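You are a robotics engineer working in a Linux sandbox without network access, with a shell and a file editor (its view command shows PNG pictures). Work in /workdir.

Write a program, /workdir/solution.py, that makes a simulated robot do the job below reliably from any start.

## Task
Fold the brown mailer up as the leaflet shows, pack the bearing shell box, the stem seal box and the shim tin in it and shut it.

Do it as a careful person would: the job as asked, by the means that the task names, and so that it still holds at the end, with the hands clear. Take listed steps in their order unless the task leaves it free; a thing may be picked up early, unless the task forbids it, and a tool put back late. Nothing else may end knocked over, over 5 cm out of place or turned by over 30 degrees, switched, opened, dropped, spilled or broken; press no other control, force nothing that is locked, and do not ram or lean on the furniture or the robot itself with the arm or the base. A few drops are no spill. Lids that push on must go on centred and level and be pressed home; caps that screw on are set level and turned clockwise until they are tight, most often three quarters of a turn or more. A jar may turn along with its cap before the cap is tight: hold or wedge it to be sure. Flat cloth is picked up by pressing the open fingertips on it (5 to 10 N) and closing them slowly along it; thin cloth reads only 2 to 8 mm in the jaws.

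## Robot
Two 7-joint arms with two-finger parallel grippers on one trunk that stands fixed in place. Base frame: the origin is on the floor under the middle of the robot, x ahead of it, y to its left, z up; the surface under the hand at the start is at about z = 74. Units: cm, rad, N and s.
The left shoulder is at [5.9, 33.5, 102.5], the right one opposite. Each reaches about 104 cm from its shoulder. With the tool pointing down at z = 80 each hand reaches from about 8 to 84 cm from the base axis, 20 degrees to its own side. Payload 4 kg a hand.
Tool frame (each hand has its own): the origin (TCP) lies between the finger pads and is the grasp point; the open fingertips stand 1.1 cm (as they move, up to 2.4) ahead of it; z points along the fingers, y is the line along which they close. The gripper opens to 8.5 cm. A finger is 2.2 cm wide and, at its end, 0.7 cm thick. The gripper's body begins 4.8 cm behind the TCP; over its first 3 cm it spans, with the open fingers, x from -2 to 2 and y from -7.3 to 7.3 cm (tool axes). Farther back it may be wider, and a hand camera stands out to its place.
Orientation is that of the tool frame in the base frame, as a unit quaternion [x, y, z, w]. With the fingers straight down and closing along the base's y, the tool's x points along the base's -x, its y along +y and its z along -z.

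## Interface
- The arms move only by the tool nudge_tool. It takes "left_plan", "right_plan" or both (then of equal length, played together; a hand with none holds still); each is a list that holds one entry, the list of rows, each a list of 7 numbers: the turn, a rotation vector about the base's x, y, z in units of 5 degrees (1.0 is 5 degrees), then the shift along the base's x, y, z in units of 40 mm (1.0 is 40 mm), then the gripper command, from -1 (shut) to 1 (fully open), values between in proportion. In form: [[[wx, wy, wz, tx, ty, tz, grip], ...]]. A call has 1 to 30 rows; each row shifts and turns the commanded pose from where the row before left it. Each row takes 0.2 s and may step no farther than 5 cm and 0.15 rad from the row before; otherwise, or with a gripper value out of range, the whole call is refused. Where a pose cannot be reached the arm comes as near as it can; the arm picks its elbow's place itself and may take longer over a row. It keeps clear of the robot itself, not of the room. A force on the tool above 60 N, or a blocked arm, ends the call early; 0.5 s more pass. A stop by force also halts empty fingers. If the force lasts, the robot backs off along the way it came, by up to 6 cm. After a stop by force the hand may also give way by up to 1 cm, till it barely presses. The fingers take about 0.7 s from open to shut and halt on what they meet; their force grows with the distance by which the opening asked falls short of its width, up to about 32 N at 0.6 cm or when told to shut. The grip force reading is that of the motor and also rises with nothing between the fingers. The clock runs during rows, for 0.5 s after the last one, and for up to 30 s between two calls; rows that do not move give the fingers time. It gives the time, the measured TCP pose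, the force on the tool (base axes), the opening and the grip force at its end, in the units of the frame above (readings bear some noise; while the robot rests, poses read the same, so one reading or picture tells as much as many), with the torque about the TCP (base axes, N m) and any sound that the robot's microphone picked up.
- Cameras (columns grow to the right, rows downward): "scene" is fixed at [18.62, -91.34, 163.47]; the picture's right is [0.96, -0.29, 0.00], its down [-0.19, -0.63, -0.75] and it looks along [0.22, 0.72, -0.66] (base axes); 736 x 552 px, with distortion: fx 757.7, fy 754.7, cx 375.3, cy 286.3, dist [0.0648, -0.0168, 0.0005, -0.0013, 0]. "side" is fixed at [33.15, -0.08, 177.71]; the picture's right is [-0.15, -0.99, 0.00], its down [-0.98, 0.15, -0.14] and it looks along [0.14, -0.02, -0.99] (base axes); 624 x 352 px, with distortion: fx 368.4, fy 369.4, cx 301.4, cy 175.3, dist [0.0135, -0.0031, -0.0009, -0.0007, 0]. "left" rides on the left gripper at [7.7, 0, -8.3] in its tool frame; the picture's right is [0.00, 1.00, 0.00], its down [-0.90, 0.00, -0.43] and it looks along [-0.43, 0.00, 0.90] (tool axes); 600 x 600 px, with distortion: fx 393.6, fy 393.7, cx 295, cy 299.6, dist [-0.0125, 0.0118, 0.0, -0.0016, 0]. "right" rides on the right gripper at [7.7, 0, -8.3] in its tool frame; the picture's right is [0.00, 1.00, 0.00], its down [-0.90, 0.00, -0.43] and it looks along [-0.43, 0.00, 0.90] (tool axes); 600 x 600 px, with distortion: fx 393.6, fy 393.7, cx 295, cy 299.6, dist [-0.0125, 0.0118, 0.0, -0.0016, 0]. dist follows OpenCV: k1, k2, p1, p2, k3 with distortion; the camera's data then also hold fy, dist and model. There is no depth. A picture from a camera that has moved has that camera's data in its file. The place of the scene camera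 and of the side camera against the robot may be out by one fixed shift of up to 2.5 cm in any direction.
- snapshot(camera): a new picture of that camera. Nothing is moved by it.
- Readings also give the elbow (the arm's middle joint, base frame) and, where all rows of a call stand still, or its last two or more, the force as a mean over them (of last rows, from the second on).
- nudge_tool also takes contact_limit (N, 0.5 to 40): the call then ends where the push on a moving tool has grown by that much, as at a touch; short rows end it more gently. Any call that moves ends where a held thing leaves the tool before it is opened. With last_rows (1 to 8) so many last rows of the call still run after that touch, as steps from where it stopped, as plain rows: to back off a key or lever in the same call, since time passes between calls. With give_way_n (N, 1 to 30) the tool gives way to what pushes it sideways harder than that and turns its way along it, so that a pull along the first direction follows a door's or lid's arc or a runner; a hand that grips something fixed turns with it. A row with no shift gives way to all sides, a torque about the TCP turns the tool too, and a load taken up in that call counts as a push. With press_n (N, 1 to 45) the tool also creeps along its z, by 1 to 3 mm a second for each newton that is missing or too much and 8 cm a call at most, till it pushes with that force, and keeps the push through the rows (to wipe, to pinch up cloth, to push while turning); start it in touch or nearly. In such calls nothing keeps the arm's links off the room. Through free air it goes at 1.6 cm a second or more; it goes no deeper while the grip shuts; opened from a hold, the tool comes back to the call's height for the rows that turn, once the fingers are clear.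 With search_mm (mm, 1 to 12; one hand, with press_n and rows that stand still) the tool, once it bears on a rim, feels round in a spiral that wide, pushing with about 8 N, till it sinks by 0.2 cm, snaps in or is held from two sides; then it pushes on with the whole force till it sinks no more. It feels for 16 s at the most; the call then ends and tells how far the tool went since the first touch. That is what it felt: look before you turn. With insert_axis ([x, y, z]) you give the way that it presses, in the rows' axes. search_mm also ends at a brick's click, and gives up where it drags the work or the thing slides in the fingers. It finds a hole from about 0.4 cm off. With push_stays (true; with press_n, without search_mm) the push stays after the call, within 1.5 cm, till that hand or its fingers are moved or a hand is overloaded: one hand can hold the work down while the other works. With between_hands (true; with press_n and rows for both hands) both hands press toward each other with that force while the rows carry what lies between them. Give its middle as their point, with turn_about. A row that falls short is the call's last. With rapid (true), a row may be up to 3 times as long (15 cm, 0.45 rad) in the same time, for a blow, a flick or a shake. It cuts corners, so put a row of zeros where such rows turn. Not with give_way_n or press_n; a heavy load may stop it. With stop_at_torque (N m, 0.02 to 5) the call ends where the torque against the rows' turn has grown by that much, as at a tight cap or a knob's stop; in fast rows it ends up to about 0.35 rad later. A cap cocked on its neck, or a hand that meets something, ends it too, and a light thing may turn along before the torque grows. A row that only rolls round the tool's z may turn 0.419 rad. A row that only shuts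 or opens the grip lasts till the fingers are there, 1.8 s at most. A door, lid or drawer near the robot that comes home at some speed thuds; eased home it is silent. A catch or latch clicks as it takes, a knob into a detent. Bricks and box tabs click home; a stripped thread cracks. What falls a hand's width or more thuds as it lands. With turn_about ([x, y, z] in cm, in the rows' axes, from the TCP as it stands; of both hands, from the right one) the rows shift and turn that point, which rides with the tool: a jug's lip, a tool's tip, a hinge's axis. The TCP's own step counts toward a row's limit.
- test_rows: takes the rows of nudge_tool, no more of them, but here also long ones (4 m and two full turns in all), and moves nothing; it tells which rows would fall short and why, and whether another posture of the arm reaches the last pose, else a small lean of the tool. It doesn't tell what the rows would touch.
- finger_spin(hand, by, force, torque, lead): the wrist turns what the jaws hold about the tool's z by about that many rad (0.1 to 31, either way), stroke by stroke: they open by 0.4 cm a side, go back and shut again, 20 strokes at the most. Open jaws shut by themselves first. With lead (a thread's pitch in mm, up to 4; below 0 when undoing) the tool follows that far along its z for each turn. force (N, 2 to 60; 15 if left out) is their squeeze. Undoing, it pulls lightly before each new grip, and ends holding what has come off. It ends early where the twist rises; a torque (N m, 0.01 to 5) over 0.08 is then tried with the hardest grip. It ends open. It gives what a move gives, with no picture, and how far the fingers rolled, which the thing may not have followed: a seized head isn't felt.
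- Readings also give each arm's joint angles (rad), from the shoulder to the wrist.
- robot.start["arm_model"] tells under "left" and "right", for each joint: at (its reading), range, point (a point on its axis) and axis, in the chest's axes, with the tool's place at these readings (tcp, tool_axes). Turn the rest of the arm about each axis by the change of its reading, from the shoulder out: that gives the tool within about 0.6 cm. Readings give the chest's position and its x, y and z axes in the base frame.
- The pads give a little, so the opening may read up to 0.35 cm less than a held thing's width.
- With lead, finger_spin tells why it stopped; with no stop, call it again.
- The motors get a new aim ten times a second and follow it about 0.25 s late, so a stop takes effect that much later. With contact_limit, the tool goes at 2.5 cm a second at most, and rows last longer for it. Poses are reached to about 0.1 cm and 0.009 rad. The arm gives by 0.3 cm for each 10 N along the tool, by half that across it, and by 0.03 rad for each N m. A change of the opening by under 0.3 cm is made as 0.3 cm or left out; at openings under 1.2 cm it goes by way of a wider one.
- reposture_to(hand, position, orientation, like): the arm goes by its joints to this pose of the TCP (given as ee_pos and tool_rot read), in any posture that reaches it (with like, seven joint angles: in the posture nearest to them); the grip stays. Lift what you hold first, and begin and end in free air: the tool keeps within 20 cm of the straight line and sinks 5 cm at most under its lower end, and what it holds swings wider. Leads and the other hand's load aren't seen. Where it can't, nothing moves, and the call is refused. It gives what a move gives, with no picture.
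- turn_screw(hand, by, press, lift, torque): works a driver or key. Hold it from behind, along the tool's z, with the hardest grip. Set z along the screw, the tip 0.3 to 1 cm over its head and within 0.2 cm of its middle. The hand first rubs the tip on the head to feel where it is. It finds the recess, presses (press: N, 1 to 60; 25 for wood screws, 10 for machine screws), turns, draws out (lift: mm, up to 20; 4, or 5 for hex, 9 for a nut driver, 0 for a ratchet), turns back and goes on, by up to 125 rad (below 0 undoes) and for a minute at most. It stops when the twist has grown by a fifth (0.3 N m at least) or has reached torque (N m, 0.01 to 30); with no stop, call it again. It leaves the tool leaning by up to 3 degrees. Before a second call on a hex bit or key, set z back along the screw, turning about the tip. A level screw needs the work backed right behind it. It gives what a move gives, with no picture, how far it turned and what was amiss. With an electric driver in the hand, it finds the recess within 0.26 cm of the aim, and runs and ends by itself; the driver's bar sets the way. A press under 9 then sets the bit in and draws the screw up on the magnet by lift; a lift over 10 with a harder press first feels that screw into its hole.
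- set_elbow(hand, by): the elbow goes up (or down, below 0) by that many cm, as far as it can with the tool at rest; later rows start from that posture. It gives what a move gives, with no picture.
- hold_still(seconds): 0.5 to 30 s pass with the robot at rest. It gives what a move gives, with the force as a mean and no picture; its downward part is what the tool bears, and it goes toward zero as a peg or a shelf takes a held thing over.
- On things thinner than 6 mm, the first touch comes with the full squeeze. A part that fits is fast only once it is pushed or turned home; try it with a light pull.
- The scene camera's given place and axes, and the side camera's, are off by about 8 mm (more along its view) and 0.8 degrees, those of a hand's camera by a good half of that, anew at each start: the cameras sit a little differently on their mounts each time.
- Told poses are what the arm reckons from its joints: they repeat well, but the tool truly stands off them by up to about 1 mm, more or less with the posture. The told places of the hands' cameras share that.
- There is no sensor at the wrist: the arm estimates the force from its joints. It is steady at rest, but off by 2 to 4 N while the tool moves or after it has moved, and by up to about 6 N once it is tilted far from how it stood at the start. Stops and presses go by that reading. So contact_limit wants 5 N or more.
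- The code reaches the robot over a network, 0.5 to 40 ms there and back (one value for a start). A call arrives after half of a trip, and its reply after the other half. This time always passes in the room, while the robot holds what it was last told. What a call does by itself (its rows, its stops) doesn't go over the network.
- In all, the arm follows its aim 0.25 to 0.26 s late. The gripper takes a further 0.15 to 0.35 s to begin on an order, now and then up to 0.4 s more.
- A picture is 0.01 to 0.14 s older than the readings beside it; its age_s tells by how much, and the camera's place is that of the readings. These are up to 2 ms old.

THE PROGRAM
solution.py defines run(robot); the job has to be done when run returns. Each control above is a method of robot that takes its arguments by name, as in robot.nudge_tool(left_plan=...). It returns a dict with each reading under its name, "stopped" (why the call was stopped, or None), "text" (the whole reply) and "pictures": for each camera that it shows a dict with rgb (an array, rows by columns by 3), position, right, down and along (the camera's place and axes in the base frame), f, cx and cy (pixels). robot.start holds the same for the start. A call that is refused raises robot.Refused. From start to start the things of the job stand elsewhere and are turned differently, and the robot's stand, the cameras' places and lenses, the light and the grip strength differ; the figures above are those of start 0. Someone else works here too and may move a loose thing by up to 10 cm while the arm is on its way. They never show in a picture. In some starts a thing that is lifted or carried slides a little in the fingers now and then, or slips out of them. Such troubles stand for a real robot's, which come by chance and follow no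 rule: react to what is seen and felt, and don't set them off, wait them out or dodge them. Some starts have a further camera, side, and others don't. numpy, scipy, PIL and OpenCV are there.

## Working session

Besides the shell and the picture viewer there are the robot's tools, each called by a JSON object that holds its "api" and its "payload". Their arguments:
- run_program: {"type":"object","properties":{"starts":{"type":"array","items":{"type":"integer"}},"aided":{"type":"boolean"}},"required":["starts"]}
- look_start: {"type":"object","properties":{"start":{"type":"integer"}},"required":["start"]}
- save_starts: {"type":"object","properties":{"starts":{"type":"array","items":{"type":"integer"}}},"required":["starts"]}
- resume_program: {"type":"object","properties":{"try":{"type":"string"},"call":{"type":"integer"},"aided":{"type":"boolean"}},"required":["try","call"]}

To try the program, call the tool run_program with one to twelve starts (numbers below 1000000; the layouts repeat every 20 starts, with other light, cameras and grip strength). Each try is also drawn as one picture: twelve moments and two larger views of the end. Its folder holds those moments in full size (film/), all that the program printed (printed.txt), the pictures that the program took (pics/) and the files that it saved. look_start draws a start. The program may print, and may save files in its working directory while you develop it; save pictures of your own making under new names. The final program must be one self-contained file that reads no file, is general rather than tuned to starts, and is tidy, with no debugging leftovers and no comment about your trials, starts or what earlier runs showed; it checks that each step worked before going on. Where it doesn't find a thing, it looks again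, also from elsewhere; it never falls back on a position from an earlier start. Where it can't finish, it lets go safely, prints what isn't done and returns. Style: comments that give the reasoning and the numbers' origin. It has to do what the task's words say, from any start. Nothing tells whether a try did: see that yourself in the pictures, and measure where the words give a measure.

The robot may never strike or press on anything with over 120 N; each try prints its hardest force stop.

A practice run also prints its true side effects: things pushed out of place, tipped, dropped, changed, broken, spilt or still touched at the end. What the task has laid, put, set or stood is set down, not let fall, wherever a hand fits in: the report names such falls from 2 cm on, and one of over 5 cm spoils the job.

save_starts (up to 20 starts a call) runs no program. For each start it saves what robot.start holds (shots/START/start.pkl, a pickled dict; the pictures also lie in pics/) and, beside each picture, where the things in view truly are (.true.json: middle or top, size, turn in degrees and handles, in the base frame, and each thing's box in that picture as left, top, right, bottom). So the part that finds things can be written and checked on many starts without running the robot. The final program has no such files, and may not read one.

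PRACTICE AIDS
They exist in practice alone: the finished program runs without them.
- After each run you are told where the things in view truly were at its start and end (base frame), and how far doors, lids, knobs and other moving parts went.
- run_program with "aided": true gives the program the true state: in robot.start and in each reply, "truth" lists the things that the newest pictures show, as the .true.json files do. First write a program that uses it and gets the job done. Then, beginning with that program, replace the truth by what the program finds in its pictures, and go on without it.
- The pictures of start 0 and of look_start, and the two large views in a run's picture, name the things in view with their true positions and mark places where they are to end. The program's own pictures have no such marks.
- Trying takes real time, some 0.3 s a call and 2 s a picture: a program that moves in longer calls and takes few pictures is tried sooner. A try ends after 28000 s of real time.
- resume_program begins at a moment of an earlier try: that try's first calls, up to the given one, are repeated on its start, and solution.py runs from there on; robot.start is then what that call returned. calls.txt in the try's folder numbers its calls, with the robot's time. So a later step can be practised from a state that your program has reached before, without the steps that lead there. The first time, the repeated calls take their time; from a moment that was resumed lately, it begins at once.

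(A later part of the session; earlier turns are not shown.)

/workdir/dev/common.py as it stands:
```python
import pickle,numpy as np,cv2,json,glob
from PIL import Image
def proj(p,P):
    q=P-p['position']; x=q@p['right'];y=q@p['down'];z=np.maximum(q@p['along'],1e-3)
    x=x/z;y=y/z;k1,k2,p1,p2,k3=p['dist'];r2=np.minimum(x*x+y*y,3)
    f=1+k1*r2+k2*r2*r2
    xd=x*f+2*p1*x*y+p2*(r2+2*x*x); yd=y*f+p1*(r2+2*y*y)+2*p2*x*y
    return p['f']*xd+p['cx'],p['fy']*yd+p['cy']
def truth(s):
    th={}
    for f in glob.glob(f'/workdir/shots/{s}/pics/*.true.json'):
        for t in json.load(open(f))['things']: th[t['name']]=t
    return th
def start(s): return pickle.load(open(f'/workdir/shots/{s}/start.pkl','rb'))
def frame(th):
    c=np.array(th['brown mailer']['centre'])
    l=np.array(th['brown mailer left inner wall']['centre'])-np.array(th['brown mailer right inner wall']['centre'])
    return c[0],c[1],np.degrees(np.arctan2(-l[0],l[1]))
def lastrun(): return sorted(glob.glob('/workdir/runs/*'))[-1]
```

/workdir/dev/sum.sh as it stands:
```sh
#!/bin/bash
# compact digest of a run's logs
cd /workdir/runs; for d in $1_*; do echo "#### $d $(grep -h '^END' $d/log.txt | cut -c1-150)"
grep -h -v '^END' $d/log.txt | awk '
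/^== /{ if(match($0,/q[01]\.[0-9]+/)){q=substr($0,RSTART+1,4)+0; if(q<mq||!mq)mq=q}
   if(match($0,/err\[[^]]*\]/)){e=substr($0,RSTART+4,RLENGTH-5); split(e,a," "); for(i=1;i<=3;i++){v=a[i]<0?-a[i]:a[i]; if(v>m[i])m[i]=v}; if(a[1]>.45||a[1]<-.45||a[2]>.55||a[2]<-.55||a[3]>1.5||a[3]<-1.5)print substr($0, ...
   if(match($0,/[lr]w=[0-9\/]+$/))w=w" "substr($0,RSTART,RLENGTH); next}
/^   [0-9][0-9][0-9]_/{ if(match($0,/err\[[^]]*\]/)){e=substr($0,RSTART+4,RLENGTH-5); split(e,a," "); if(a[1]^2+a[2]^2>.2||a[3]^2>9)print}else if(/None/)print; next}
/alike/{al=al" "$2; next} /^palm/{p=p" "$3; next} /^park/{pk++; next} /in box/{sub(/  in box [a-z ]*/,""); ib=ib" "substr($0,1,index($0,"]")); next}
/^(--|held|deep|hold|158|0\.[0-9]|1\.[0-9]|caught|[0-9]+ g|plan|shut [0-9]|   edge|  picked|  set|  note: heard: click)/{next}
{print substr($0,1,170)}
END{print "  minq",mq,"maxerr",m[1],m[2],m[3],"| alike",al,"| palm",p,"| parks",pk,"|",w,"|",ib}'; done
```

```bash
cd /workdir; dev/sum.sh 082 | sed 's/^While \([a-z]*\) .*: INJ /@\1:/' | cut -c1-200; echo; cut -c1-170 runs/082_start146/log.txt
```

```text
#### 082_start143 END t=1211 [44.9  3.1  0.1] 3 t0 F=90 lfe=90 li=90 lo=90 lt=89 rfe=89 ri=35 ro=51 rt=42 | L [1 1 0] R [0 2 1]
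@getting:pick:961.
@raising:front_wall:1168.
@raising:back_wall:1216.
@squaring:take_front:1103.
@folding:ears:1246.
@folding:look_ahead:853.
@raising:let_go:1126.
@raising:take_front:1114.
@rolling:take_front:1106.
@rolling:bear_down:1342.
8.81 t=748 [ 0.1  -0.11  0.1 ] 0 t0 B=89 F=88 lfe=90 li=90 lo=90 lt=90 rbe=126 rfe=127 ri=85 ro=58 rt=34 | L [ 6  0 -1] R [-13   4  40]
  note: stopped in row 1 (right hand): the force on the tool passed its limit at 60 N (the readings are from after the stop); the commanded pose is now the measured one
While rolling in the right wall: a move was stopped: stopped in row 1 (right hand): the force on the tool passed its limit at 60 N (the readings are from after the stop);
7.23 t=807 [0.3  0.49 0.2 ] 3 t0 B=89 F=88 lfe=90 li=90 lo=90 lt=90 rbe=99 rfe=98 ri=50 ro=46 rt=70 | L [2 8 1] R [-2 -2 17]
  LEFT THE TOOL stopped in row 1 (right hand): the held thing left the tool; the commanded pose is now the measured one {1: 0.3} [0.33, 7.13]
  LEFT THE TOOL stopped in row 1 (right hand): the held thing left the tool; the commanded pose is now the measured one {1: 0.3} [0.33, 7.13]
  LEFT THE TOOL stopped in row 1 (right hand): the held thing left the tool; the commanded pose is now the measured one {1: 0.3} [0.33, 7.13]
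  LEFT THE TOOL stopped in row 1 (right hand): the held thing left the tool; the commanded pose is now the measured one {1: 0.3} [0.33, 7.13]
  LEFT THE TOOL stopped in row 1 (right hand): the held thing left the tool; the commanded pose is now the measured one {1: 0.3} [0.33, 7.13]
  LEFT THE TOOL stopped in row 2 (right hand): the held thing left the tool; the commanded pose is now the measured one {1: 0.3} [0.26, 7.13]
While rolling in the right wall: its tabs did not click home.
6.96 t=927 [-0.09  0.25  0.2 ] 1 t0 B=89 F=88 lfe=90 li=90 lo=90 lt=90 rbe=97 rfe=97 ri=53 ro=42 rt=68 | L [1 5 0] R [ 0 -2  4]
While rolling in the right wall: its tabs did not click home.
7.16 t=1080 [-0.02  0.27  0.2 ] 1 t0 B=89 F=88 lfe=90 li=90 lo=90 lt=90 rbe=92 rfe=93 ri=54 ro=44 rt=66 | L [ 3  6 -2] R [-1 -1  6]
  LEFT THE TOOL stopped in row 3 (right hand): the held thing left the tool; the commanded pose is now the measured one {1: 0.3} [0.33, 7.0]
  LEFT THE TOOL stopped in row 2 (right hand): the held thing left the tool; the commanded pose is now the measured one {1: 0.3} [0.33, 7.0]
  LEFT THE TOOL stopped in row 2 (right hand): the held thing left the tool; the commanded pose is now the measured one {1: 0.3} [0.33, 7.0]
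  LEFT THE TOOL stopped in row 2 (right hand): the held thing left the tool; the commanded pose is now the measured one {1: 0.3} [0.33, 7.0]
  LEFT THE TOOL stopped in row 3 (right hand): the held thing left the tool; the commanded pose is now the measured one {1: 0.3} [0.33, 6.96]
  LEFT THE TOOL stopped in row 2 (right hand): the held thing left the tool; the commanded pose is now the measured one {1: 0.3} [0.26, 6.77]
  LEFT THE TOOL stopped in row 2 (right hand): the held thing left the tool; the commanded pose is now the measured one {1: 0.3} [0.33, 4.69]
  LEFT THE TOOL stopped in row 5 (right hand): the held thing left the tool; the commanded pose is now the measured one {1: 0.3} [0.26, 0.0]
While rolling in the right wall: its tabs did not click home.
Not done: rolling in the right wall; packing the shim tin; packing the stem seal box; packing the bearing shell box; folding the tuck flap and the left wing; folding the 
  minq 0.81 maxerr 0.2 0.4 0.5 | alike  | palm  -0.2 1.2 1.2 1.2 1.2 1.0 1.0 0.8 1.0 1.0 0.8 0.8 0.8 0.6 1.0 1.0 1.0 1.0 1.0 0.8 | parks 2 |  | 
#### 082_start146 END t=152 [ 22.1  60.6 -73.9] 38 t0  | L [-2  0 -2] R [ 0 -1  0]
@raising:front_wall:1168.
@raising:back_wall:1210.
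  POOR 0.07
== 015_x_l c61 t127 [ 51.9  22.5 105.3] err[  9.2   3.5 156.1] q0.12 B=77/85 lbe=-1/-14 lw=-0/-14
  POOR 0.06
== 017_x_l c64 t130 [ 52.9  36.7 136.6] err[  1.    1.2 173.7] q0.11 B=82/104 lbe=0/-14 lw=0/-33
While raising the back wall: the mailer does not look as it should.
  note: heard: thud, thud
  POOR 0.00
== 019_x_l c70 t138 [105.8  55.2 138.7] err[ 83.7  -5.4 100.7] q0.05 B=82
  note: left hand out of reach, approached as far as the arm can: row 3 (row 3: joint 6, 7 at its end (1 is at the shoulder); short by 2.1 cm and 0.0 rad)
  note: left hand out of reach, approached as far as the arm can: row 1 (row 1: joint 6, 7 at its end (1 is at the shoulder); short by 2.2 cm and 0.0 rad)
  note: left hand out of reach, approached as far as the arm can: row 1 (row 1: joint 6, 7 at its end (1 is at the shoulder); short by 2.0 cm and 0.0 rad)
  note: left hand out of reach, approached as far as the arm can: row 1 (row 1: joint 6, 7 at its end (1 is at the shoulder); short by 1.9 cm and 0.017 rad)
While raising the back wall: a pose was out of reach.
  note: left hand out of reach, approached as far as the arm can: row 2 (row 2: joint 6, 7 at its end (1 is at the shoulder); short by 1.8 cm and 0.0 rad)
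  note: left hand out of reach, approached as far as the arm can: row 1 (row 1: joint 6, 7 at its end (1 is at the shoulder); short by 0.9 cm and 0.0 rad)
  note: left hand out of reach, approached as far as the arm can: row 1 (row 1: joint 6, 7 at its end (1 is at the shoulder); short by 0.7 cm and 0.0 rad)
  note: left hand out of reach, approached as far as the arm can: row 1 (row 1: joint 6, 7 at its end (1 is at the shoulder); short by 0.7 cm and 0.017 rad)
While raising the back wall: a pose was out of reach.
  note: left hand out of reach, approached as far as the arm can: row 2 (row 2: joint 6, 7 at its end (1 is at the shoulder); short by 1.8 cm and 0.0 rad)
  note: left hand out of reach, approached as far as the arm can: row 1 (row 1: joint 6, 7 at its end (1 is at the shoulder); short by 1.0 cm and 0.017 rad)
  note: left hand out of reach, approached as far as the arm can: row 1 (row 1: joint 6, 7 at its end (1 is at the shoulder); short by 0.8 cm and 0.017 rad)
  note: left hand out of reach, approached as far as the arm can: row 1 (row 1: joint 6, 7 at its end (1 is at the shoulder); short by 0.8 cm and 0.017 rad)
While raising the back wall: a pose was out of reach.
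Not done: raising the back wall; squaring the mailer up; folding in the left ears; folding in the right ears; raising the left wall; raising the right wall; rolling in th
  note: left hand out of reach, approached as far as the arm can: row 2 (row 2: joint 6, 7 at its end (1 is at the shoulder); short by 1.9 cm and 0.0 rad)
  note: left hand out of reach, approached as far as the arm can: row 1 (row 1: joint 6, 7 at its end (1 is at the shoulder); short by 1.0 cm and 0.017 rad)
  note: left hand out of reach, approached as far as the arm can: row 1 (row 1: joint 6, 7 at its end (1 is at the shoulder); short by 0.8 cm and 0.017 rad)
  note: left hand out of reach, approached as far as the arm can: row 1 (row 1: joint 6, 7 at its end (1 is at the shoulder); short by 0.8 cm and 0.017 rad)
  minq 0.05 maxerr 83.7 5.4 173.7 | alike  | palm  | parks  |  | 
#### 082_start147 END t=1093 [45.2  0.1  0.1] 0 t0 B=91 F=89 lbe=90 lfe=90 li=91 lo=90 lt=89 lw=91 rfe=90 ri=89 ro=90 rt=90 rw=92 | L [ 1 -1  0] R [1 0 0]
@getting:pick:962.
  LEFT THE TOOL stopped in row 4 (right hand): the held thing left the tool; the commanded pose is now the measured one {-1: np.float64(5.3)} [0.0, 4.16]
While getting the shim tin out of the way: the right hand lost what it held.
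@getting:make_room:1022.
@raising:press_floor:1133.
@raising:take_front:1110.
@squaring:let_go:1124.
@folding:take_front:1114.
@folding:ears:1243.
@raising:take_front:1106.
@raising:take_front:1103.
@rolling:latch:1345.
@rolling:latch:1345.
@packing:pick:953.
   079_find_l yellow [ 63.1 -26.8   0. ] err[-0.5 -0.   0. ] z-0.0 t0
@packing:pick:962.
While packing the stem seal box: it has slid in the fingers.
@packing:pick:953.
@folding:take_front:1106.
@folding:take_front:1114.
@shutting:shut_lid:1450.
The mailer is folded, packed and shut.
  minq 0.84 maxerr 0.2 0.1 0.5 | alike  0.90 0.59 0.98 0.93 | palm  0.2 0.2 | parks 3 |  lw=94/92 rw=94/92 |  [ 2.96 -5.44] [2.04 5.51] [-0.07  0.02]
#### 082_start152 END t=1585 [44.9 -7.9  0.1] 0 t0 B=80 F=83 lbe=83 lfe=88 li=63 lt=47 rfe=90 ro=44 | L [-4 -2 -1] R [ 0  1 -1]
@raising:front_wall:1173.
@raising:back_wall:1204.
@squaring:square_up:1224.
@folding:ears:1246.
@folding:ears:1246.
@raising:take_front:1106.
@raising:raise_side:1267.
@rolling:latch:1345.
  note: stopped in row 9 (left hand): the force on the tool passed its limit at 74 N (the readings are from after the stop); the commanded pose is now the measured one
While rolling in the left wall: a move was stopped: stopped in row 9 (left hand): the force on the tool passed its limit at 74 N (the readings are from after the stop); t
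  note: stopped in row 9 (left hand): the force on the tool passed its limit at 75 N (the readings are from after the stop); the commanded pose is now the measured one
While rolling in the left wall: a move was stopped: stopped in row 9 (left hand): the force on the tool passed its limit at 75 N (the readings are from after the stop); t
6.92 t=766 [ 0.31 -0.46  0.2 ] -3 t0 B=85 F=88 lbe=93 lfe=89 li=59 lo=48 lt=60 rbe=84 rfe=91 ro=44 | L [-2  1 17] R [ 3 -6  2]
  LEFT THE TOOL stopped in row 1 (left hand): the held thing left the tool; the commanded pose is now the measured one {-1: 0.3} [4.96, 0.32]
  LEFT THE TOOL stopped in row 3 (left hand): the held thing left the tool; the commanded pose is now the measured one {-1: 0.3} [4.45, 0.32]
  LEFT THE TOOL stopped in row 9 (left hand): the held thing left the tool; the commanded pose is now the measured one {-1: 0.3} [4.31, 0.29]
  LEFT THE TOOL stopped in row 9 (left hand): the held thing left the tool; the commanded pose is now the measured one {-1: 0.3} [4.28, 0.29]
  LEFT THE TOOL stopped in row 9 (left hand): the held thing left the tool; the commanded pose is now the measured one {-1: 0.3} [4.2, 0.29]
  LEFT THE TOOL stopped in row 9 (left hand): the held thing left the tool; the commanded pose is now the measured one {-1: 0.3} [4.16, 0.29]
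  LEFT THE TOOL stopped in row 10 (left hand): the held thing left the tool; the commanded pose is now the measured one {-1: 0.3} [4.08, 0.29]
  LEFT THE TOOL stopped in row 11 (left hand): the held thing left the tool; the commanded pose is now the measured one {-1: 0.3} [4.05, 0.29]
  LEFT THE TOOL stopped in row 10 (left hand): the held thing left the tool; the commanded pose is now the measured one {-1: 0.3} [4.01, 0.29]
  LEFT THE TOOL stopped in row 10 (left hand): the held thing left the tool; the commanded pose is now the measured one {-1: 0.3} [3.95, 0.29]
  LEFT THE TOOL stopped in row 11 (left hand): the held thing left the tool; the commanded pose is now the measured one {-1: 0.3} [3.88, 0.29]
  LEFT THE TOOL stopped in row 10 (left hand): the held thing left the tool; the commanded pose is now the measured one {-1: 0.3} [3.84, 0.29]
  LEFT THE TOOL stopped in row 11 (left hand): the held thing left the tool; the commanded pose is now the measured one {-1: 0.3} [3.8, 0.29]
  LEFT THE TOOL stopped in row 11 (left hand): the held thing left the tool; the commanded pose is now the measured one {-1: 0.3} [3.76, 0.29]
  LEFT THE TOOL stopped in row 11 (left hand): the held thing left the tool; the commanded pose is now the measured one {-1: 0.3} [3.72, 0.29]
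  LEFT THE TOOL stopped in row 11 (left hand): the held thing left the tool; the commanded pose is now the measured one {-1: 0.3} [3.65, 0.29]
  LEFT THE TOOL stopped in row 11 (left hand): the held thing left the tool; the commanded pose is now the measured one {-1: 0.3} [3.65, 0.29]
  LEFT THE TOOL stopped in row 12 (left hand): the held thing left the tool; the commanded pose is now the measured one {-1: 0.3} [3.55, 0.29]
  LEFT THE TOOL stopped in row 11 (left hand): the held thing left the tool; the commanded pose is now the measured one {-1: 0.3} [3.51, 0.29]
  LEFT THE TOOL stopped in row 12 (left hand): the held thing left the tool; the commanded pose is now the measured one {-1: 0.3} [3.51, 0.29]
  LEFT THE TOOL stopped in row 12 (left hand): the held thing left the tool; the commanded pose is now the measured one {-1: 0.3} [3.51, 0.29]
  LEFT THE TOOL stopped in row 11 (left hand): the held thing left the tool; the commanded pose is now the measured one {-1: 0.3} [3.51, 0.29]
  LEFT THE TOOL stopped in row 11 (left hand): the held thing left the tool; the commanded pose is now the measured one {-1: 0.3} [3.51, 0.29]
  LEFT THE TOOL stopped in row 11 (left hand): the held thing left the tool; the commanded pose is now the measured one {-1: 0.3} [3.51, 0.29]
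  LEFT THE TOOL stopped in row 6 (left hand): the held thing left the tool; the commanded pose is now the measured one {-1: 0.3} [3.51, 0.29]
  LEFT THE TOOL stopped in row 7 (left hand): the held thing left the tool; the commanded pose is now the measured one {-1: 0.3} [3.51, 0.29]
  LEFT THE TOOL stopped in row 8 (left hand): the held thing left the tool; the commanded pose is now the measured one {-1: 0.3} [3.51, 0.29]
  LEFT THE TOOL stopped in row 7 (left hand): the held thing left the tool; the commanded pose is now the measured one {-1: 0.3} [3.51, 0.29]
  LEFT THE TOOL stopped in row 7 (left hand): the held thing left the tool; the commanded pose is now the measured one {-1: 0.3} [3.51, 0.29]
  LEFT THE TOOL stopped in row 7 (left hand): the held thing left the tool; the commanded pose is now the measured one {-1: 0.3} [3.51, 0.32]
  LEFT THE TOOL stopped in row 7 (left hand): the held thing left the tool; the commanded pose is now the measured one {-1: 0.3} [3.51, 0.29]
  LEFT THE TOOL stopped in row 8 (left hand): the held thing left the tool; the commanded pose is now the measured one {-1: 0.3} [3.51, 0.29]
  LEFT THE TOOL stopped in row 7 (left hand): the held thing left the tool; the commanded pose is now the measured one {-1: 0.3} [3.51, 0.29]
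  LEFT THE TOOL stopped in row 7 (left hand): the held thing left the tool; the commanded pose is now the measured one {-1: 0.3} [3.51, 0.32]
  LEFT THE TOOL stopped in row 7 (left hand): the held thing left the tool; the commanded pose is now the measured one {-1: 0.3} [3.51, 0.29]
  LEFT THE TOOL stopped in row 6 (left hand): the held thing left the tool; the commanded pose is now the measured one {-1: 0.3} [3.51, 0.29]
  LEFT THE TOOL stopped in row 7 (left hand): the held thing left the tool; the commanded pose is now the measured one {-1: 0.3} [3.51, 0.29]
  LEFT THE TOOL stopped in row 7 (left hand): the held thing left the tool; the commanded pose is now the measured one {-1: 0.3} [3.51, 0.29]
  LEFT THE TOOL stopped in row 7 (left hand): the held thing left the tool; the commanded pose is now the measured one {-1: 0.3} [3.51, 0.29]
  LEFT THE TOOL stopped in row 7 (left hand): the held thing left the tool; the commanded pose is now the measured one {-1: 0.3} [3.51, 0.29]
< truncated lines 147-286 >
..., 0.29]
  LEFT THE TOOL stopped in row 12 (left hand): the held thing left the tool; the commanded pose is now the measured one {-1: 0.3} [3.51, 0.29]
  LEFT THE TOOL stopped in row 12 (left hand): the held thing left the tool; the commanded pose is now the measured one {-1: 0.3} [3.51, 0.29]
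  LEFT THE TOOL stopped in row 11 (left hand): the held thing left the tool; the commanded pose is now the measured one {-1: 0.3} [3.51, 0.29]
  LEFT THE TOOL stopped in row 11 (left hand): the held thing left the tool; the commanded pose is now the measured one {-1: 0.3} [3.51, 0.29]
  LEFT THE TOOL stopped in row 11 (left hand): the held thing left the tool; the commanded pose is now the measured one {-1: 0.3} [3.51, 0.29]
  LEFT THE TOOL stopped in row 11 (left hand): the held thing left the tool; the commanded pose is now the measured one {-1: 0.3} [3.51, 0.29]
  LEFT THE TOOL stopped in row 12 (left hand): the held thing left the tool; the commanded pose is now the measured one {-1: 0.3} [3.51, 0.29]
  LEFT THE TOOL stopped in row 11 (left hand): the held thing left the tool; the commanded pose is now the measured one {-1: 0.3} [3.51, 0.29]
  LEFT THE TOOL stopped in row 11 (left hand): the held thing left the tool; the commanded pose is now the measured one {-1: 0.3} [3.51, 0.29]
  LEFT THE TOOL stopped in row 11 (left hand): the held thing left the tool; the commanded pose is now the measured one {-1: 0.3} [3.51, 0.29]
  LEFT THE TOOL stopped in row 11 (left hand): the held thing left the tool; the commanded pose is now the measured one {-1: 0.3} [3.51, 0.29]
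  LEFT THE TOOL stopped in row 11 (left hand): the held thing left the tool; the commanded pose is now the measured one {-1: 0.3} [3.51, 0.29]
  LEFT THE TOOL stopped in row 11 (left hand): the held thing left the tool; the commanded pose is now the measured one {-1: 0.3} [3.51, 0.29]
  LEFT THE TOOL stopped in row 11 (left hand): the held thing left the tool; the commanded pose is now the measured one {-1: 0.3} [3.51, 0.29]
  LEFT THE TOOL stopped in row 11 (left hand): the held thing left the tool; the commanded pose is now the measured one {-1: 0.3} [3.51, 0.29]
  LEFT THE TOOL stopped in row 10 (left hand): the held thing left the tool; the commanded pose is now the measured one {-1: 0.3} [3.51, 0.29]
  LEFT THE TOOL stopped in row 11 (left hand): the held thing left the tool; the commanded pose is now the measured one {-1: 0.3} [3.51, 0.29]
  LEFT THE TOOL stopped in row 10 (left hand): the held thing left the tool; the commanded pose is now the measured one {-1: 0.3} [3.51, 0.29]
  LEFT THE TOOL stopped in row 9 (left hand): the held thing left the tool; the commanded pose is now the measured one {-1: 0.3} [3.51, 0.29]
  LEFT THE TOOL stopped in row 10 (left hand): the held thing left the tool; the commanded pose is now the measured one {-1: 0.3} [3.51, 0.29]
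  LEFT THE TOOL stopped in row 10 (left hand): the held thing left the tool; the commanded pose is now the measured one {-1: 0.3} [3.51, 0.29]
  LEFT THE TOOL stopped in row 10 (left hand): the held thing left the tool; the commanded pose is now the measured one {-1: 0.3} [3.51, 0.29]
  LEFT THE TOOL stopped in row 10 (left hand): the held thing left the tool; the commanded pose is now the measured one {-1: 0.3} [3.51, 0.29]
  LEFT THE TOOL stopped in row 9 (left hand): the held thing left the tool; the commanded pose is now the measured one {-1: 0.3} [3.51, 0.29]
  LEFT THE TOOL stopped in row 10 (left hand): the held thing left the tool; the commanded pose is now the measured one {-1: 0.3} [3.51, 0.29]
  LEFT THE TOOL stopped in row 10 (left hand): the held thing left the tool; the commanded pose is now the measured one {-1: 0.3} [3.51, 0.29]
  LEFT THE TOOL stopped in row 9 (left hand): the held thing left the tool; the commanded pose is now the measured one {-1: 0.3} [3.51, 0.29]
  LEFT THE TOOL stopped in row 9 (left hand): the held thing left the tool; the commanded pose is now the measured one {-1: 0.3} [3.51, 0.29]
  LEFT THE TOOL stopped in row 10 (left hand): the held thing left the tool; the commanded pose is now the measured one {-1: 0.3} [3.51, 0.29]
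  LEFT THE TOOL stopped in row 10 (left hand): the held thing left the tool; the commanded pose is now the measured one {-1: 0.3} [3.51, 0.29]
  LEFT THE TOOL stopped in row 10 (left hand): the held thing left the tool; the commanded pose is now the measured one {-1: 0.3} [3.51, 0.29]
  LEFT THE TOOL stopped in row 10 (left hand): the held thing left the tool; the commanded pose is now the measured one {-1: 0.3} [3.51, 0.29]
  LEFT THE TOOL stopped in row 10 (left hand): the held thing left the tool; the commanded pose is now the measured one {-1: 0.3} [3.51, 0.29]
  LEFT THE TOOL stopped in row 10 (left hand): the held thing left the tool; the commanded pose is now the measured one {-1: 0.3} [3.59, 0.29]
  LEFT THE TOOL stopped in row 12 (left hand): the held thing left the tool; the commanded pose is now the measured one {-1: 0.3} [3.69, 0.29]
  LEFT THE TOOL stopped in row 1 (left hand): the held thing left the tool; the commanded pose is now the measured one {-1: 0.3} [3.51, 0.29]
  LEFT THE TOOL stopped in row 1 (left hand): the held thing left the tool; the commanded pose is now the measured one {-1: 0.3} [3.51, 0.32]
  LEFT THE TOOL stopped in row 1 (left hand): the held thing left the tool; the commanded pose is now the measured one {-1: 0.3} [3.51, 0.29]
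  LEFT THE TOOL stopped in row 1 (left hand): the held thing left the tool; the commanded pose is now the measured one {-1: 0.3} [3.51, 0.29]
  LEFT THE TOOL stopped in row 1 (left hand): the held thing left the tool; the commanded pose is now the measured one {-1: 0.3} [3.51, 0.29]
  LEFT THE TOOL stopped in row 1 (left hand): the held thing left the tool; the commanded pose is now the measured one {-1: 0.3} [3.51, 0.29]
  LEFT THE TOOL stopped in row 1 (left hand): the held thing left the tool; the commanded pose is now the measured one {-1: 0.3} [3.51, 0.32]
  LEFT THE TOOL stopped in row 1 (left hand): the held thing left the tool; the commanded pose is now the measured one {-1: 0.3} [3.51, 0.32]
  LEFT THE TOOL stopped in row 1 (left hand): the held thing left the tool; the commanded pose is now the measured one {-1: 0.3} [3.51, 0.32]
  LEFT THE TOOL stopped in row 1 (left hand): the held thing left the tool; the commanded pose is now the measured one {-1: 0.3} [3.51, 0.29]
  LEFT THE TOOL stopped in row 3 (left hand): the held thing left the tool; the commanded pose is now the measured one {-1: 0.3} [3.51, 0.32]
  LEFT THE TOOL stopped in row 1 (left hand): the held thing left the tool; the commanded pose is now the measured one {-1: 0.3} [3.51, 0.32]
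  LEFT THE TOOL stopped in row 1 (left hand): the held thing left the tool; the commanded pose is now the measured one {-1: 0.3} [3.51, 0.32]
  LEFT THE TOOL stopped in row 1 (left hand): the held thing left the tool; the commanded pose is now the measured one {-1: 0.3} [3.51, 0.32]
  LEFT THE TOOL stopped in row 1 (left hand): the held thing left the tool; the commanded pose is now the measured one {-1: 0.3} [3.51, 0.32]
  LEFT THE TOOL stopped in row 2 (left hand): the held thing left the tool; the commanded pose is now the measured one {-1: 0.3} [3.51, 0.32]
  LEFT THE TOOL stopped in row 1 (left hand): the held thing left the tool; the commanded pose is now the measured one {-1: 0.3} [3.51, 0.29]
While rolling in the left wall: its tabs did not click home.
While rolling in the left wall: its tabs did not click home.
Not done: rolling in the left wall; rolling in the right wall; packing the shim tin; packing the stem seal box; packing the bearing shell box; folding the tuck flap and t
  minq 0.8 maxerr 0.2 0.2 0.5 | alike  | palm  0.4 0.2 0.2 0.2 0.2 0.2 -0.4 -0.4 -0.4 -0.4 -0.4 -0.4 | parks  |  | 
#### 082_start158 END t=1278 [44.9 -7.9  0.1] 0 t0 B=79 F=81 lbe=81 lfe=87 li=71 lt=42 rfe=89 ro=44 | L [ 0 -3  0] R [0 1 1]
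   009_spot_r yellow [ 60.1 -27.7   0. ] err[-0.4 -0.3  0. ] z-0.0 t0
@getting:make_room:1022.
   013_spot_r red [ 46.1 -35.   16.2] err[-0.   0.5  0.2] z-0.1 t0
   014_spot_r red [ 46.  -34.9  16.3] err[-0.1  0.6  0.3] z-0.1 t0
@getting:make_room:1017.
@raising:front_wall:1168.
@raising:take_front:1106.
@squaring:take_front:1106.
@folding:take_front:1114.
@folding:let_go:1126.
@raising:let_go:1124.
@raising:take_front:1110.
@rolling:latch:1345.
7.31 t=660 [ 0.49 -0.56  0.2 ] -3 t0 B=84 F=88 lbe=98 lfe=86 li=63 lo=52 lt=55 rbe=84 rfe=89 ro=45 | L [-1 -4 14] R [ 2 -2  0]
  LEFT THE TOOL stopped in row 1 (left hand): the held thing left the tool; the commanded pose is now the measured one {-1: 0.3} [6.61, 0.32]
  LEFT THE TOOL stopped in row 2 (left hand): the held thing left the tool; the commanded pose is now the measured one {-1: 0.3} [6.23, 0.32]
  LEFT THE TOOL stopped in row 2 (left hand): the held thing left the tool; the commanded pose is now the measured one {-1: 0.3} [6.32, 0.32]
  LEFT THE TOOL stopped in row 3 (left hand): the held thing left the tool; the commanded pose is now the measured one {-1: 0.3} [6.09, 0.32]
  LEFT THE TOOL stopped in row 2 (left hand): the held thing left the tool; the commanded pose is now the measured one {-1: 0.3} [3.57, 0.29]
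While rolling in the left wall: its tabs did not click home.
6.93 t=825 [ 0.4  -0.47  0.2 ] -2 t0 B=87 F=87 lbe=119 lfe=86 li=59 lo=42 lt=62 rbe=84 rfe=89 ro=44 | L [-6 -3 14] R [ 3 -2 -1]
  LEFT THE TOOL stopped in row 1 (left hand): the held thing left the tool; the commanded pose is now the measured one {-1: 0.3} [5.48, 0.32]
  LEFT THE TOOL stopped in row 3 (left hand): the held thing left the tool; the commanded pose is now the measured one {-1: 0.3} [5.6, 0.32]
  LEFT THE TOOL stopped in row 1 (left hand): the held thing left the tool; the commanded pose is now the measured one {-1: 0.3} [5.83, 0.32]
  LEFT THE TOOL stopped in row 3 (left hand): the held thing left the tool; the commanded pose is now the measured one {-1: 0.3} [6.23, 0.32]
While rolling in the left wall: its tabs did not click home.
While rolling in the left wall: its tabs did not click home.
While rolling in the left wall: its tabs did not click home.
Not done: rolling in the left wall; rolling in the right wall; packing the shim tin; packing the stem seal box; packing the bearing shell box; folding the tuck flap and t
  minq 0.69 maxerr 0.2 0.1 0.7 | alike  | palm  1.2 1.2 1.0 1.0 0.8 0.6 1.2 1.0 0.8 0.6 -0.4 -0.4 -0.4 -0.4 -0.4 -0.4 -0.4 -0.4 -0.4 -0.4 -0.4 -0.4 -0.4 -0.4 | parks 2 |  | 

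-- finding the blank and the three things c0 #0
== 000_survey_l c14 t15 [55.9  2.5  8.3] err[-0.  -0.   0.3] q0.95 
   edge 40.0 yellow [ 53.5 -29.3   0. ] blue [ 64.   29.8 -70. ] red [ 64.6 -29.8 -10. ]
plan (array([55.87,  2.48,  8.32]), array([51.34,  2.48,  8.32]), array([51.34,  2.48,  8.  ])) [49.03  2.   74.  ] 1 0.31633540810626215
-- getting the shim tin out of the way c14 #1
-- getting the stem seal box out of the way c14 #2
-- getting the bearing shell box out of the way c14 #3
-- raising the front wall c14 #4
== 008_press_floor_r c18 t24 [55.9  2.5  8.3] err[-0.   0.   0.3] q0.93 
While raising the front wall: INJ front_wall:1168.
== 009_x_l c24 t34 [51.   2.2 11.1] err[-0.1  0.   0.1] q0.90 F=1/180
== 011_press_floor_r c28 t42 [51.   2.2 11.2] err[-0.1  0.   0.2] q0.90 
held t=63 [ 0.2  -0.16  0.1 ] -0 t0 F=140 lfe=-11 rfe=-11 | L [-2  4 24] R [-10  -4   9]
== 012_front_wall_l c39 t74 [51.2  2.1 11.3] err[-0.   0.   0.3] q0.94 F=80/81
-- raising the back wall c39 #5
== 014_take_front_l c46 t86 [51.2  2.5  8.3] err[-0.1  0.   0.2] q0.94 
While raising the back wall: INJ back_wall:1210.
  POOR 0.07
== 015_x_l c61 t127 [ 51.9  22.5 105.3] err[  9.2   3.5 156.1] q0.12 B=77/85 lbe=-1/-14 lw=-0/-14
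  POOR 0.06
== 017_x_l c64 t130 [ 52.9  36.7 136.6] err[  1.    1.2 173.7] q0.11 B=82/104 lbe=0/-14 lw=0/-33
While raising the back wall: the mailer does not look as it should.
  note: heard: thud, thud
  POOR 0.00
== 019_x_l c70 t138 [105.8  55.2 138.7] err[ 83.7  -5.4 100.7] q0.05 B=82
  note: left hand out of reach, approached as far as the arm can: row 3 (row 3: joint 6, 7 at its end (1 is at the shoulder); short by 2.1 cm and 0.0 rad)
  note: left hand out of reach, approached as far as the arm can: row 1 (row 1: joint 6, 7 at its end (1 is at the shoulder); short by 2.2 cm and 0.0 rad)
  note: left hand out of reach, approached as far as the arm can: row 1 (row 1: joint 6, 7 at its end (1 is at the shoulder); short by 2.0 cm and 0.0 rad)
  note: left hand out of reach, approached as far as the arm can: row 1 (row 1: joint 6, 7 at its end (1 is at the shoulder); short by 1.9 cm and 0.017 rad)
While raising the back wall: a pose was out of reach.
  note: left hand out of reach, approached as far as the arm can: row 2 (row 2: joint 6, 7 at its end (1 is at the shoulder); short by 1.8 cm and 0.0 rad)
  note: left hand out of reach, approached as far as the arm can: row 1 (row 1: joint 6, 7 at its end (1 is at the shoulder); short by 0.9 cm and 0.0 rad)
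  note: left hand out of reach, approached as far as the arm can: row 1 (row 1: joint 6, 7 at its end (1 is at the shoulder); short by 0.7 cm and 0.0 rad)
  note: left hand out of reach, approached as far as the arm can: row 1 (row 1: joint 6, 7 at its end (1 is at the shoulder); short by 0.7 cm and 0.017 rad)
While raising the back wall: a pose was out of reach.
  note: left hand out of reach, approached as far as the arm can: row 2 (row 2: joint 6, 7 at its end (1 is at the shoulder); short by 1.8 cm and 0.0 rad)
  note: left hand out of reach, approached as far as the arm can: row 1 (row 1: joint 6, 7 at its end (1 is at the shoulder); short by 1.0 cm and 0.017 rad)
  note: left hand out of reach, approached as far as the arm can: row 1 (row 1: joint 6, 7 at its end (1 is at the shoulder); short by 0.8 cm and 0.017 rad)
  note: left hand out of reach, approached as far as the arm can: row 1 (row 1: joint 6, 7 at its end (1 is at the shoulder); short by 0.8 cm and 0.017 rad)
While raising the back wall: a pose was out of reach.
Not done: raising the back wall; squaring the mailer up; folding in the left ears; folding in the right ears; raising the left wall; raising the right wall; rolling in th
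  note: left hand out of reach, approached as far as the arm can: row 2 (row 2: joint 6, 7 at its end (1 is at the shoulder); short by 1.9 cm and 0.0 rad)
  note: left hand out of reach, approached as far as the arm can: row 1 (row 1: joint 6, 7 at its end (1 is at the shoulder); short by 1.0 cm and 0.017 rad)
  note: left hand out of reach, approached as far as the arm can: row 1 (row 1: joint 6, 7 at its end (1 is at the shoulder); short by 0.8 cm and 0.017 rad)
  note: left hand out of reach, approached as far as the arm can: row 1 (row 1: joint 6, 7 at its end (1 is at the shoulder); short by 0.8 cm and 0.017 rad)
END t=152 [ 22.1  60.6 -73.9] 38 t0  | L [-2  0 -2] R [ 0 -1  0]
```

View /workdir/runs/082_start146/film.png

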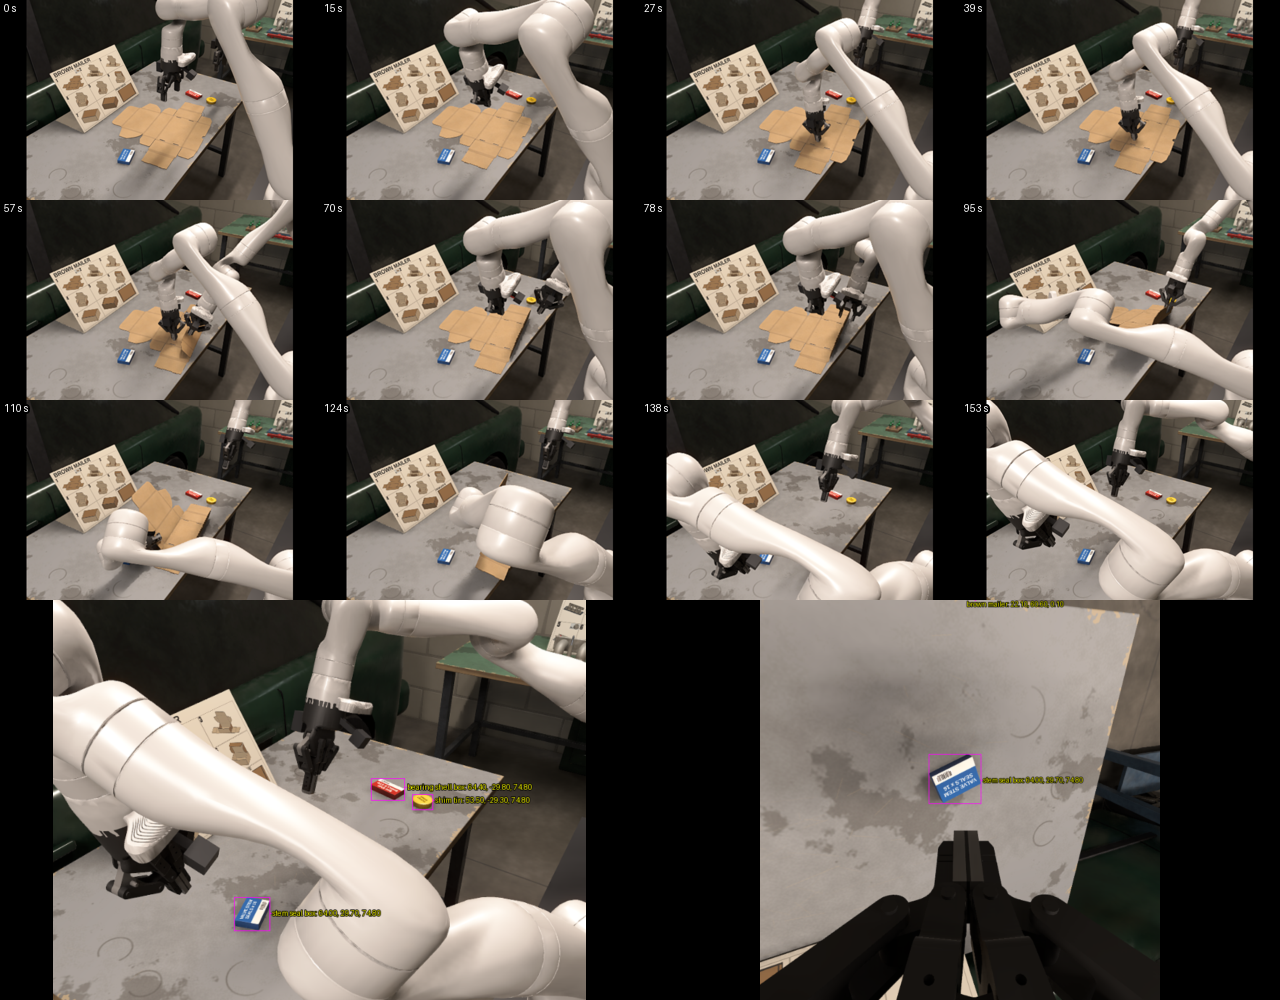

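```bash
cd /workdir/runs; for s in 143 152 158; do echo "## $s"; grep -v 'LEFT THE' 082_start$s/log.txt | grep -A4 'INJ \(latch\|bear\)' | cut -c1-190; done; grep -A3 -B2 'INJ pick:962' 082_start147/log.txt | cut -c1-170; cat ../dev/dry.py
```

```text
## 143
While rolling in the right wall: INJ bear_down:1342.
== 063_x_l c358 t730 [45.   2.  -0.2] err[ 0.1  0.2 -0.2] q0.95 ro=51/51 rt=62/54 ri=87/59
== 065_take_front_r c364 t741 [45.   1.9 -0.6] err[ 0.1  0.2 -0.3] q0.94 ri=87/59
hold t=741 [-0.1  -0.21  0.2 ] 0 t0 B=88 F=88 lbe=90 lfe=90 li=90 lo=90 lt=90 rfe=89 ri=59 | L [ 1  2 -2] R [ 1  0 -1]
8.81 t=748 [ 0.1  -0.11  0.1 ] 0 t0 B=89 F=88 lfe=90 li=90 lo=90 lt=90 rbe=126 rfe=127 ri=85 ro=58 rt=34 | L [ 6  0 -1] R [-13   4  40]
## 152
While rolling in the left wall: INJ latch:1345.
== 053_x_l c287 t638 [45.5 -8.5 -0.7] err[0.1 0.  0.1] q0.99 lo=89/90 lt=90/69 li=90/109
== 055_take_front_l c293 t649 [45.6 -8.5 -0.6] err[ 0.1 -0.  -0.3] q1.00 li=90/109
hold t=665 [0.12 0.13 0.2 ] -0 t0 B=85 F=88 lfe=88 rbe=84 rfe=91 ro=45 | L [-2 -1 -1] R [ 0 -2  1]
  note: stopped in row 9 (left hand): the force on the tool passed its limit at 74 N (the readings are from after the stop); the commanded pose is now the measured one
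## 158
While rolling in the left wall: INJ latch:1345.
== 058_x_l c301 t625 [44.9 -7.9 -0.3] err[ 0.  -0.1 -0.3] q0.96 lo=90/90 lt=91/72 li=90/107
== 060_take_front_l c307 t636 [44.9 -7.8 -0.7] err[-0.1 -0.  -0.7] q0.97 li=90/107
hold t=652 [ 0.08 -0.06  0.2 ] -1 t0 B=85 F=88 lfe=87 rbe=84 rfe=89 ro=45 | L [-2 -1  1] R [0 1 0]
7.31 t=660 [ 0.49 -0.56  0.2 ] -3 t0 B=84 F=88 lbe=98 lfe=86 li=63 lo=52 lt=55 rbe=84 rfe=89 ro=45 | L [-1 -4 14] R [ 2 -2  0]
   008_spot_r yellow [ 61.2 -24.1   0. ] err[-0. -0.  0.] z-0.0 t0
   009_spot_r yellow [ 61.2 -24.1   0. ] err[-0. -0.  0.] z-0.0 t0
While getting the shim tin out of the way: INJ pick:962.
== 010_x_l c27 t30 [46.7  0.1 14. ] err[-0.  0.  0.] q0.96 
   012_find_l yellow [ 61.1 -24.1   0. ] err[-0.1 -0.1  0. ] z-0.0 t0
park shim tin [ 61.13 -24.12  74.  ] -> 64.0 -27.0 1.7678124857107362
--
   089_spot_l blue [48.9 31.6 85. ] err[-0.1  0.   0. ] z-0.1 t0
   090_spot_l blue [49.  31.7 85. ] err[0.  0.1 0. ] z-0.1 t0
While packing the stem seal box: INJ pick:962.
== 091_x_l c429 t784 [44.6 -0.1  1.1] err[-0.   0.   0.3] q0.92 
   093_find_l blue [ 49.   31.7 -95. ] err[0.  0.1 0. ] z-0.1 t0
   095_spot_l blue [48.9 31.7 85.6] err[-0.1  0.1  0.6] z-0.1 t0
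# kinematic dry run: ideal world, reports reach problems
import sys; sys.path.insert(0,'/workdir/dev')
import common, kin
src=''.join(open('/workdir/src/'+f).read() for f in ('a_motion.py','b_sight.py','c_job.py','z_dev.py')).replace('print(','(lambda *a,**k:0)(')
exec(src)
class Null:
    chunk=30
    def __getattr__(s,n): return lambda *a,**k: True
D=Null()
def who():
    f=sys._getframe(); n=[]
    while f: n.append(f.f_code.co_name); f=f.f_back
    return '/'.join(x for x in n[::-1] if x in vars(Job) and x not in('do',))
class Fake:
    def __init__(s,st):
        s.start=st; s.r=dict(st); s.r['text']=''; s.r['stopped']=None; s.bad={}; s.arm={h:kin.Arm(h) for h in('left','right')}; s.t=0
    def nudge_tool(s,**k):
        for h in ('left','right'):
            if h+'_plan' not in k: continue
            p=np.array(s.r[h+'_ee_pos'],float); R=Rotation.from_quat(s.r[h+'_tool_rot']).as_matrix()
            for row in k[h+'_plan'][0]:
                row=np.array(row); assert np.linalg.norm(row[3:6])*4<=5.001 and np.radians(np.linalg.norm(row[:3])*5)<=.1501 and abs(row[6])<=1,(who(),row)
                p=p+row[3:6]*4; R=Rotation.from_rotvec(np.radians(row[:3]*5)).as_matrix()@R
                st=stretch(1 if h=='left' else -1,Pose(p+TIP*R[:,2],R))
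                if not 27<st<72.5:
                    o=s.bad.get((who(),h),50); s.bad[who(),h]=round(st if abs(st-50)>abs(o-50) else o,1)
            s.r[h+'_ee_pos']=p; s.r[h+'_tool_rot']=Rotation.from_matrix(R).as_quat()
        s.t+=.5+.2*len(k.get('left_plan',k.get('right_plan'))[0])
        s.r['text']='heard: click'; return dict(s.r)
    def hold_still(s,seconds): s.t+=seconds; return dict(s.r)
    def reposture_to(s,hand,position,orientation,like): s.r[hand+'_ee_pos']=position; s.r[hand+'_tool_rot']=orientation; return dict(s.r)
def gap(s,h):
    f=sys._getframe(1)
    while f:
        if f.f_code.co_name in('pick','carry'): return f.f_locals['hold'].width if 'hold' in f.f_locals else 0
        if f.f_code.co_name=='take': return f.f_locals['width']
        if f.f_code.co_name=='roll_side': return .92
        if f.f_code.co_name=='shut_lid': return s.aim[h].gap
        f=f.f_back
    return .29
CNT=[0]; mv0=Arms.move
def mv(s,*a,**k): CNT[0]+=1; return mv0(s,*a,**k)
Arms.move=mv
Arms.gap=gap; Arms.check_holds=lambda s:0
Arms.read0=Arms.read; Arms.read=lambda s,h,w: vec(0,0,30) if w=='ft_force' else s.read0(h,w)
for n in map(int,sys.argv[1:] or range(20)):
    th=common.truth(n); x,y,a=common.frame(th); r=Fake(common.start(n)); j=Job(r); s=j.sight; s.box=Frame(x,y,a); parks=[]
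    for i in j.items: i.at=Frame(*th[i.name]['centre'][:2],th[i.name]['yaw'])
    s.edge=edge(j)
    loc=np.array([s.box.local(c) for c in CELLS])
    s.bare=((CELLS[...,0]>s.edge)&(CELLS[...,0]<s.edge+70)&(abs(CELLS[...,1])<55)&~((abs(loc[...,0])<6.3)&(abs(loc[...,1])<25))&~((abs(loc[...,0]-9)<22)&(abs(loc[...,1])<15.8))).astype('u1')
    def follow(hands,e):
        s.angles.update(e)
        if who().endswith('front_wall/look') and not e: s.box=Frame(s.box.origin[0]-j.overhang_missing(),s.box.origin[1],s.box.yaw)
        if who().endswith('back_wall/look'): s.box=Frame(s.box.origin[0]-2,s.box.origin[1],s.box.yaw-7*j.back_hand)
        return True
    s.follow=follow; s.gather=s.find_blank=s.in_hand=s.has_slid=lambda *a:None; s.calibrate=s.spot=lambda *a:True
    mr=j.make_room
    def make_room(i):
        b=i.at; mr(i)
        if not j.latched: parks.append('%s%s%.0f'%(i.name[1],'>' if i.at is not b else ' ',j.room_at(i,i.at.origin)))
    j.make_room=make_room
    N=[]
    for what,step,least in j.steps():
        n0=CNT[0]
        try: step(); N.append(CNT[0]-n0)
        except Failed as e: print('FAIL',what,e)
    print(n,'t%.0f'%r.t,'st(%.0f,%.0f)'%(j.station.origin[0]-x,j.station.yaw-a),parks,r.bad,N if len(sys.argv)>1 else '')
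```

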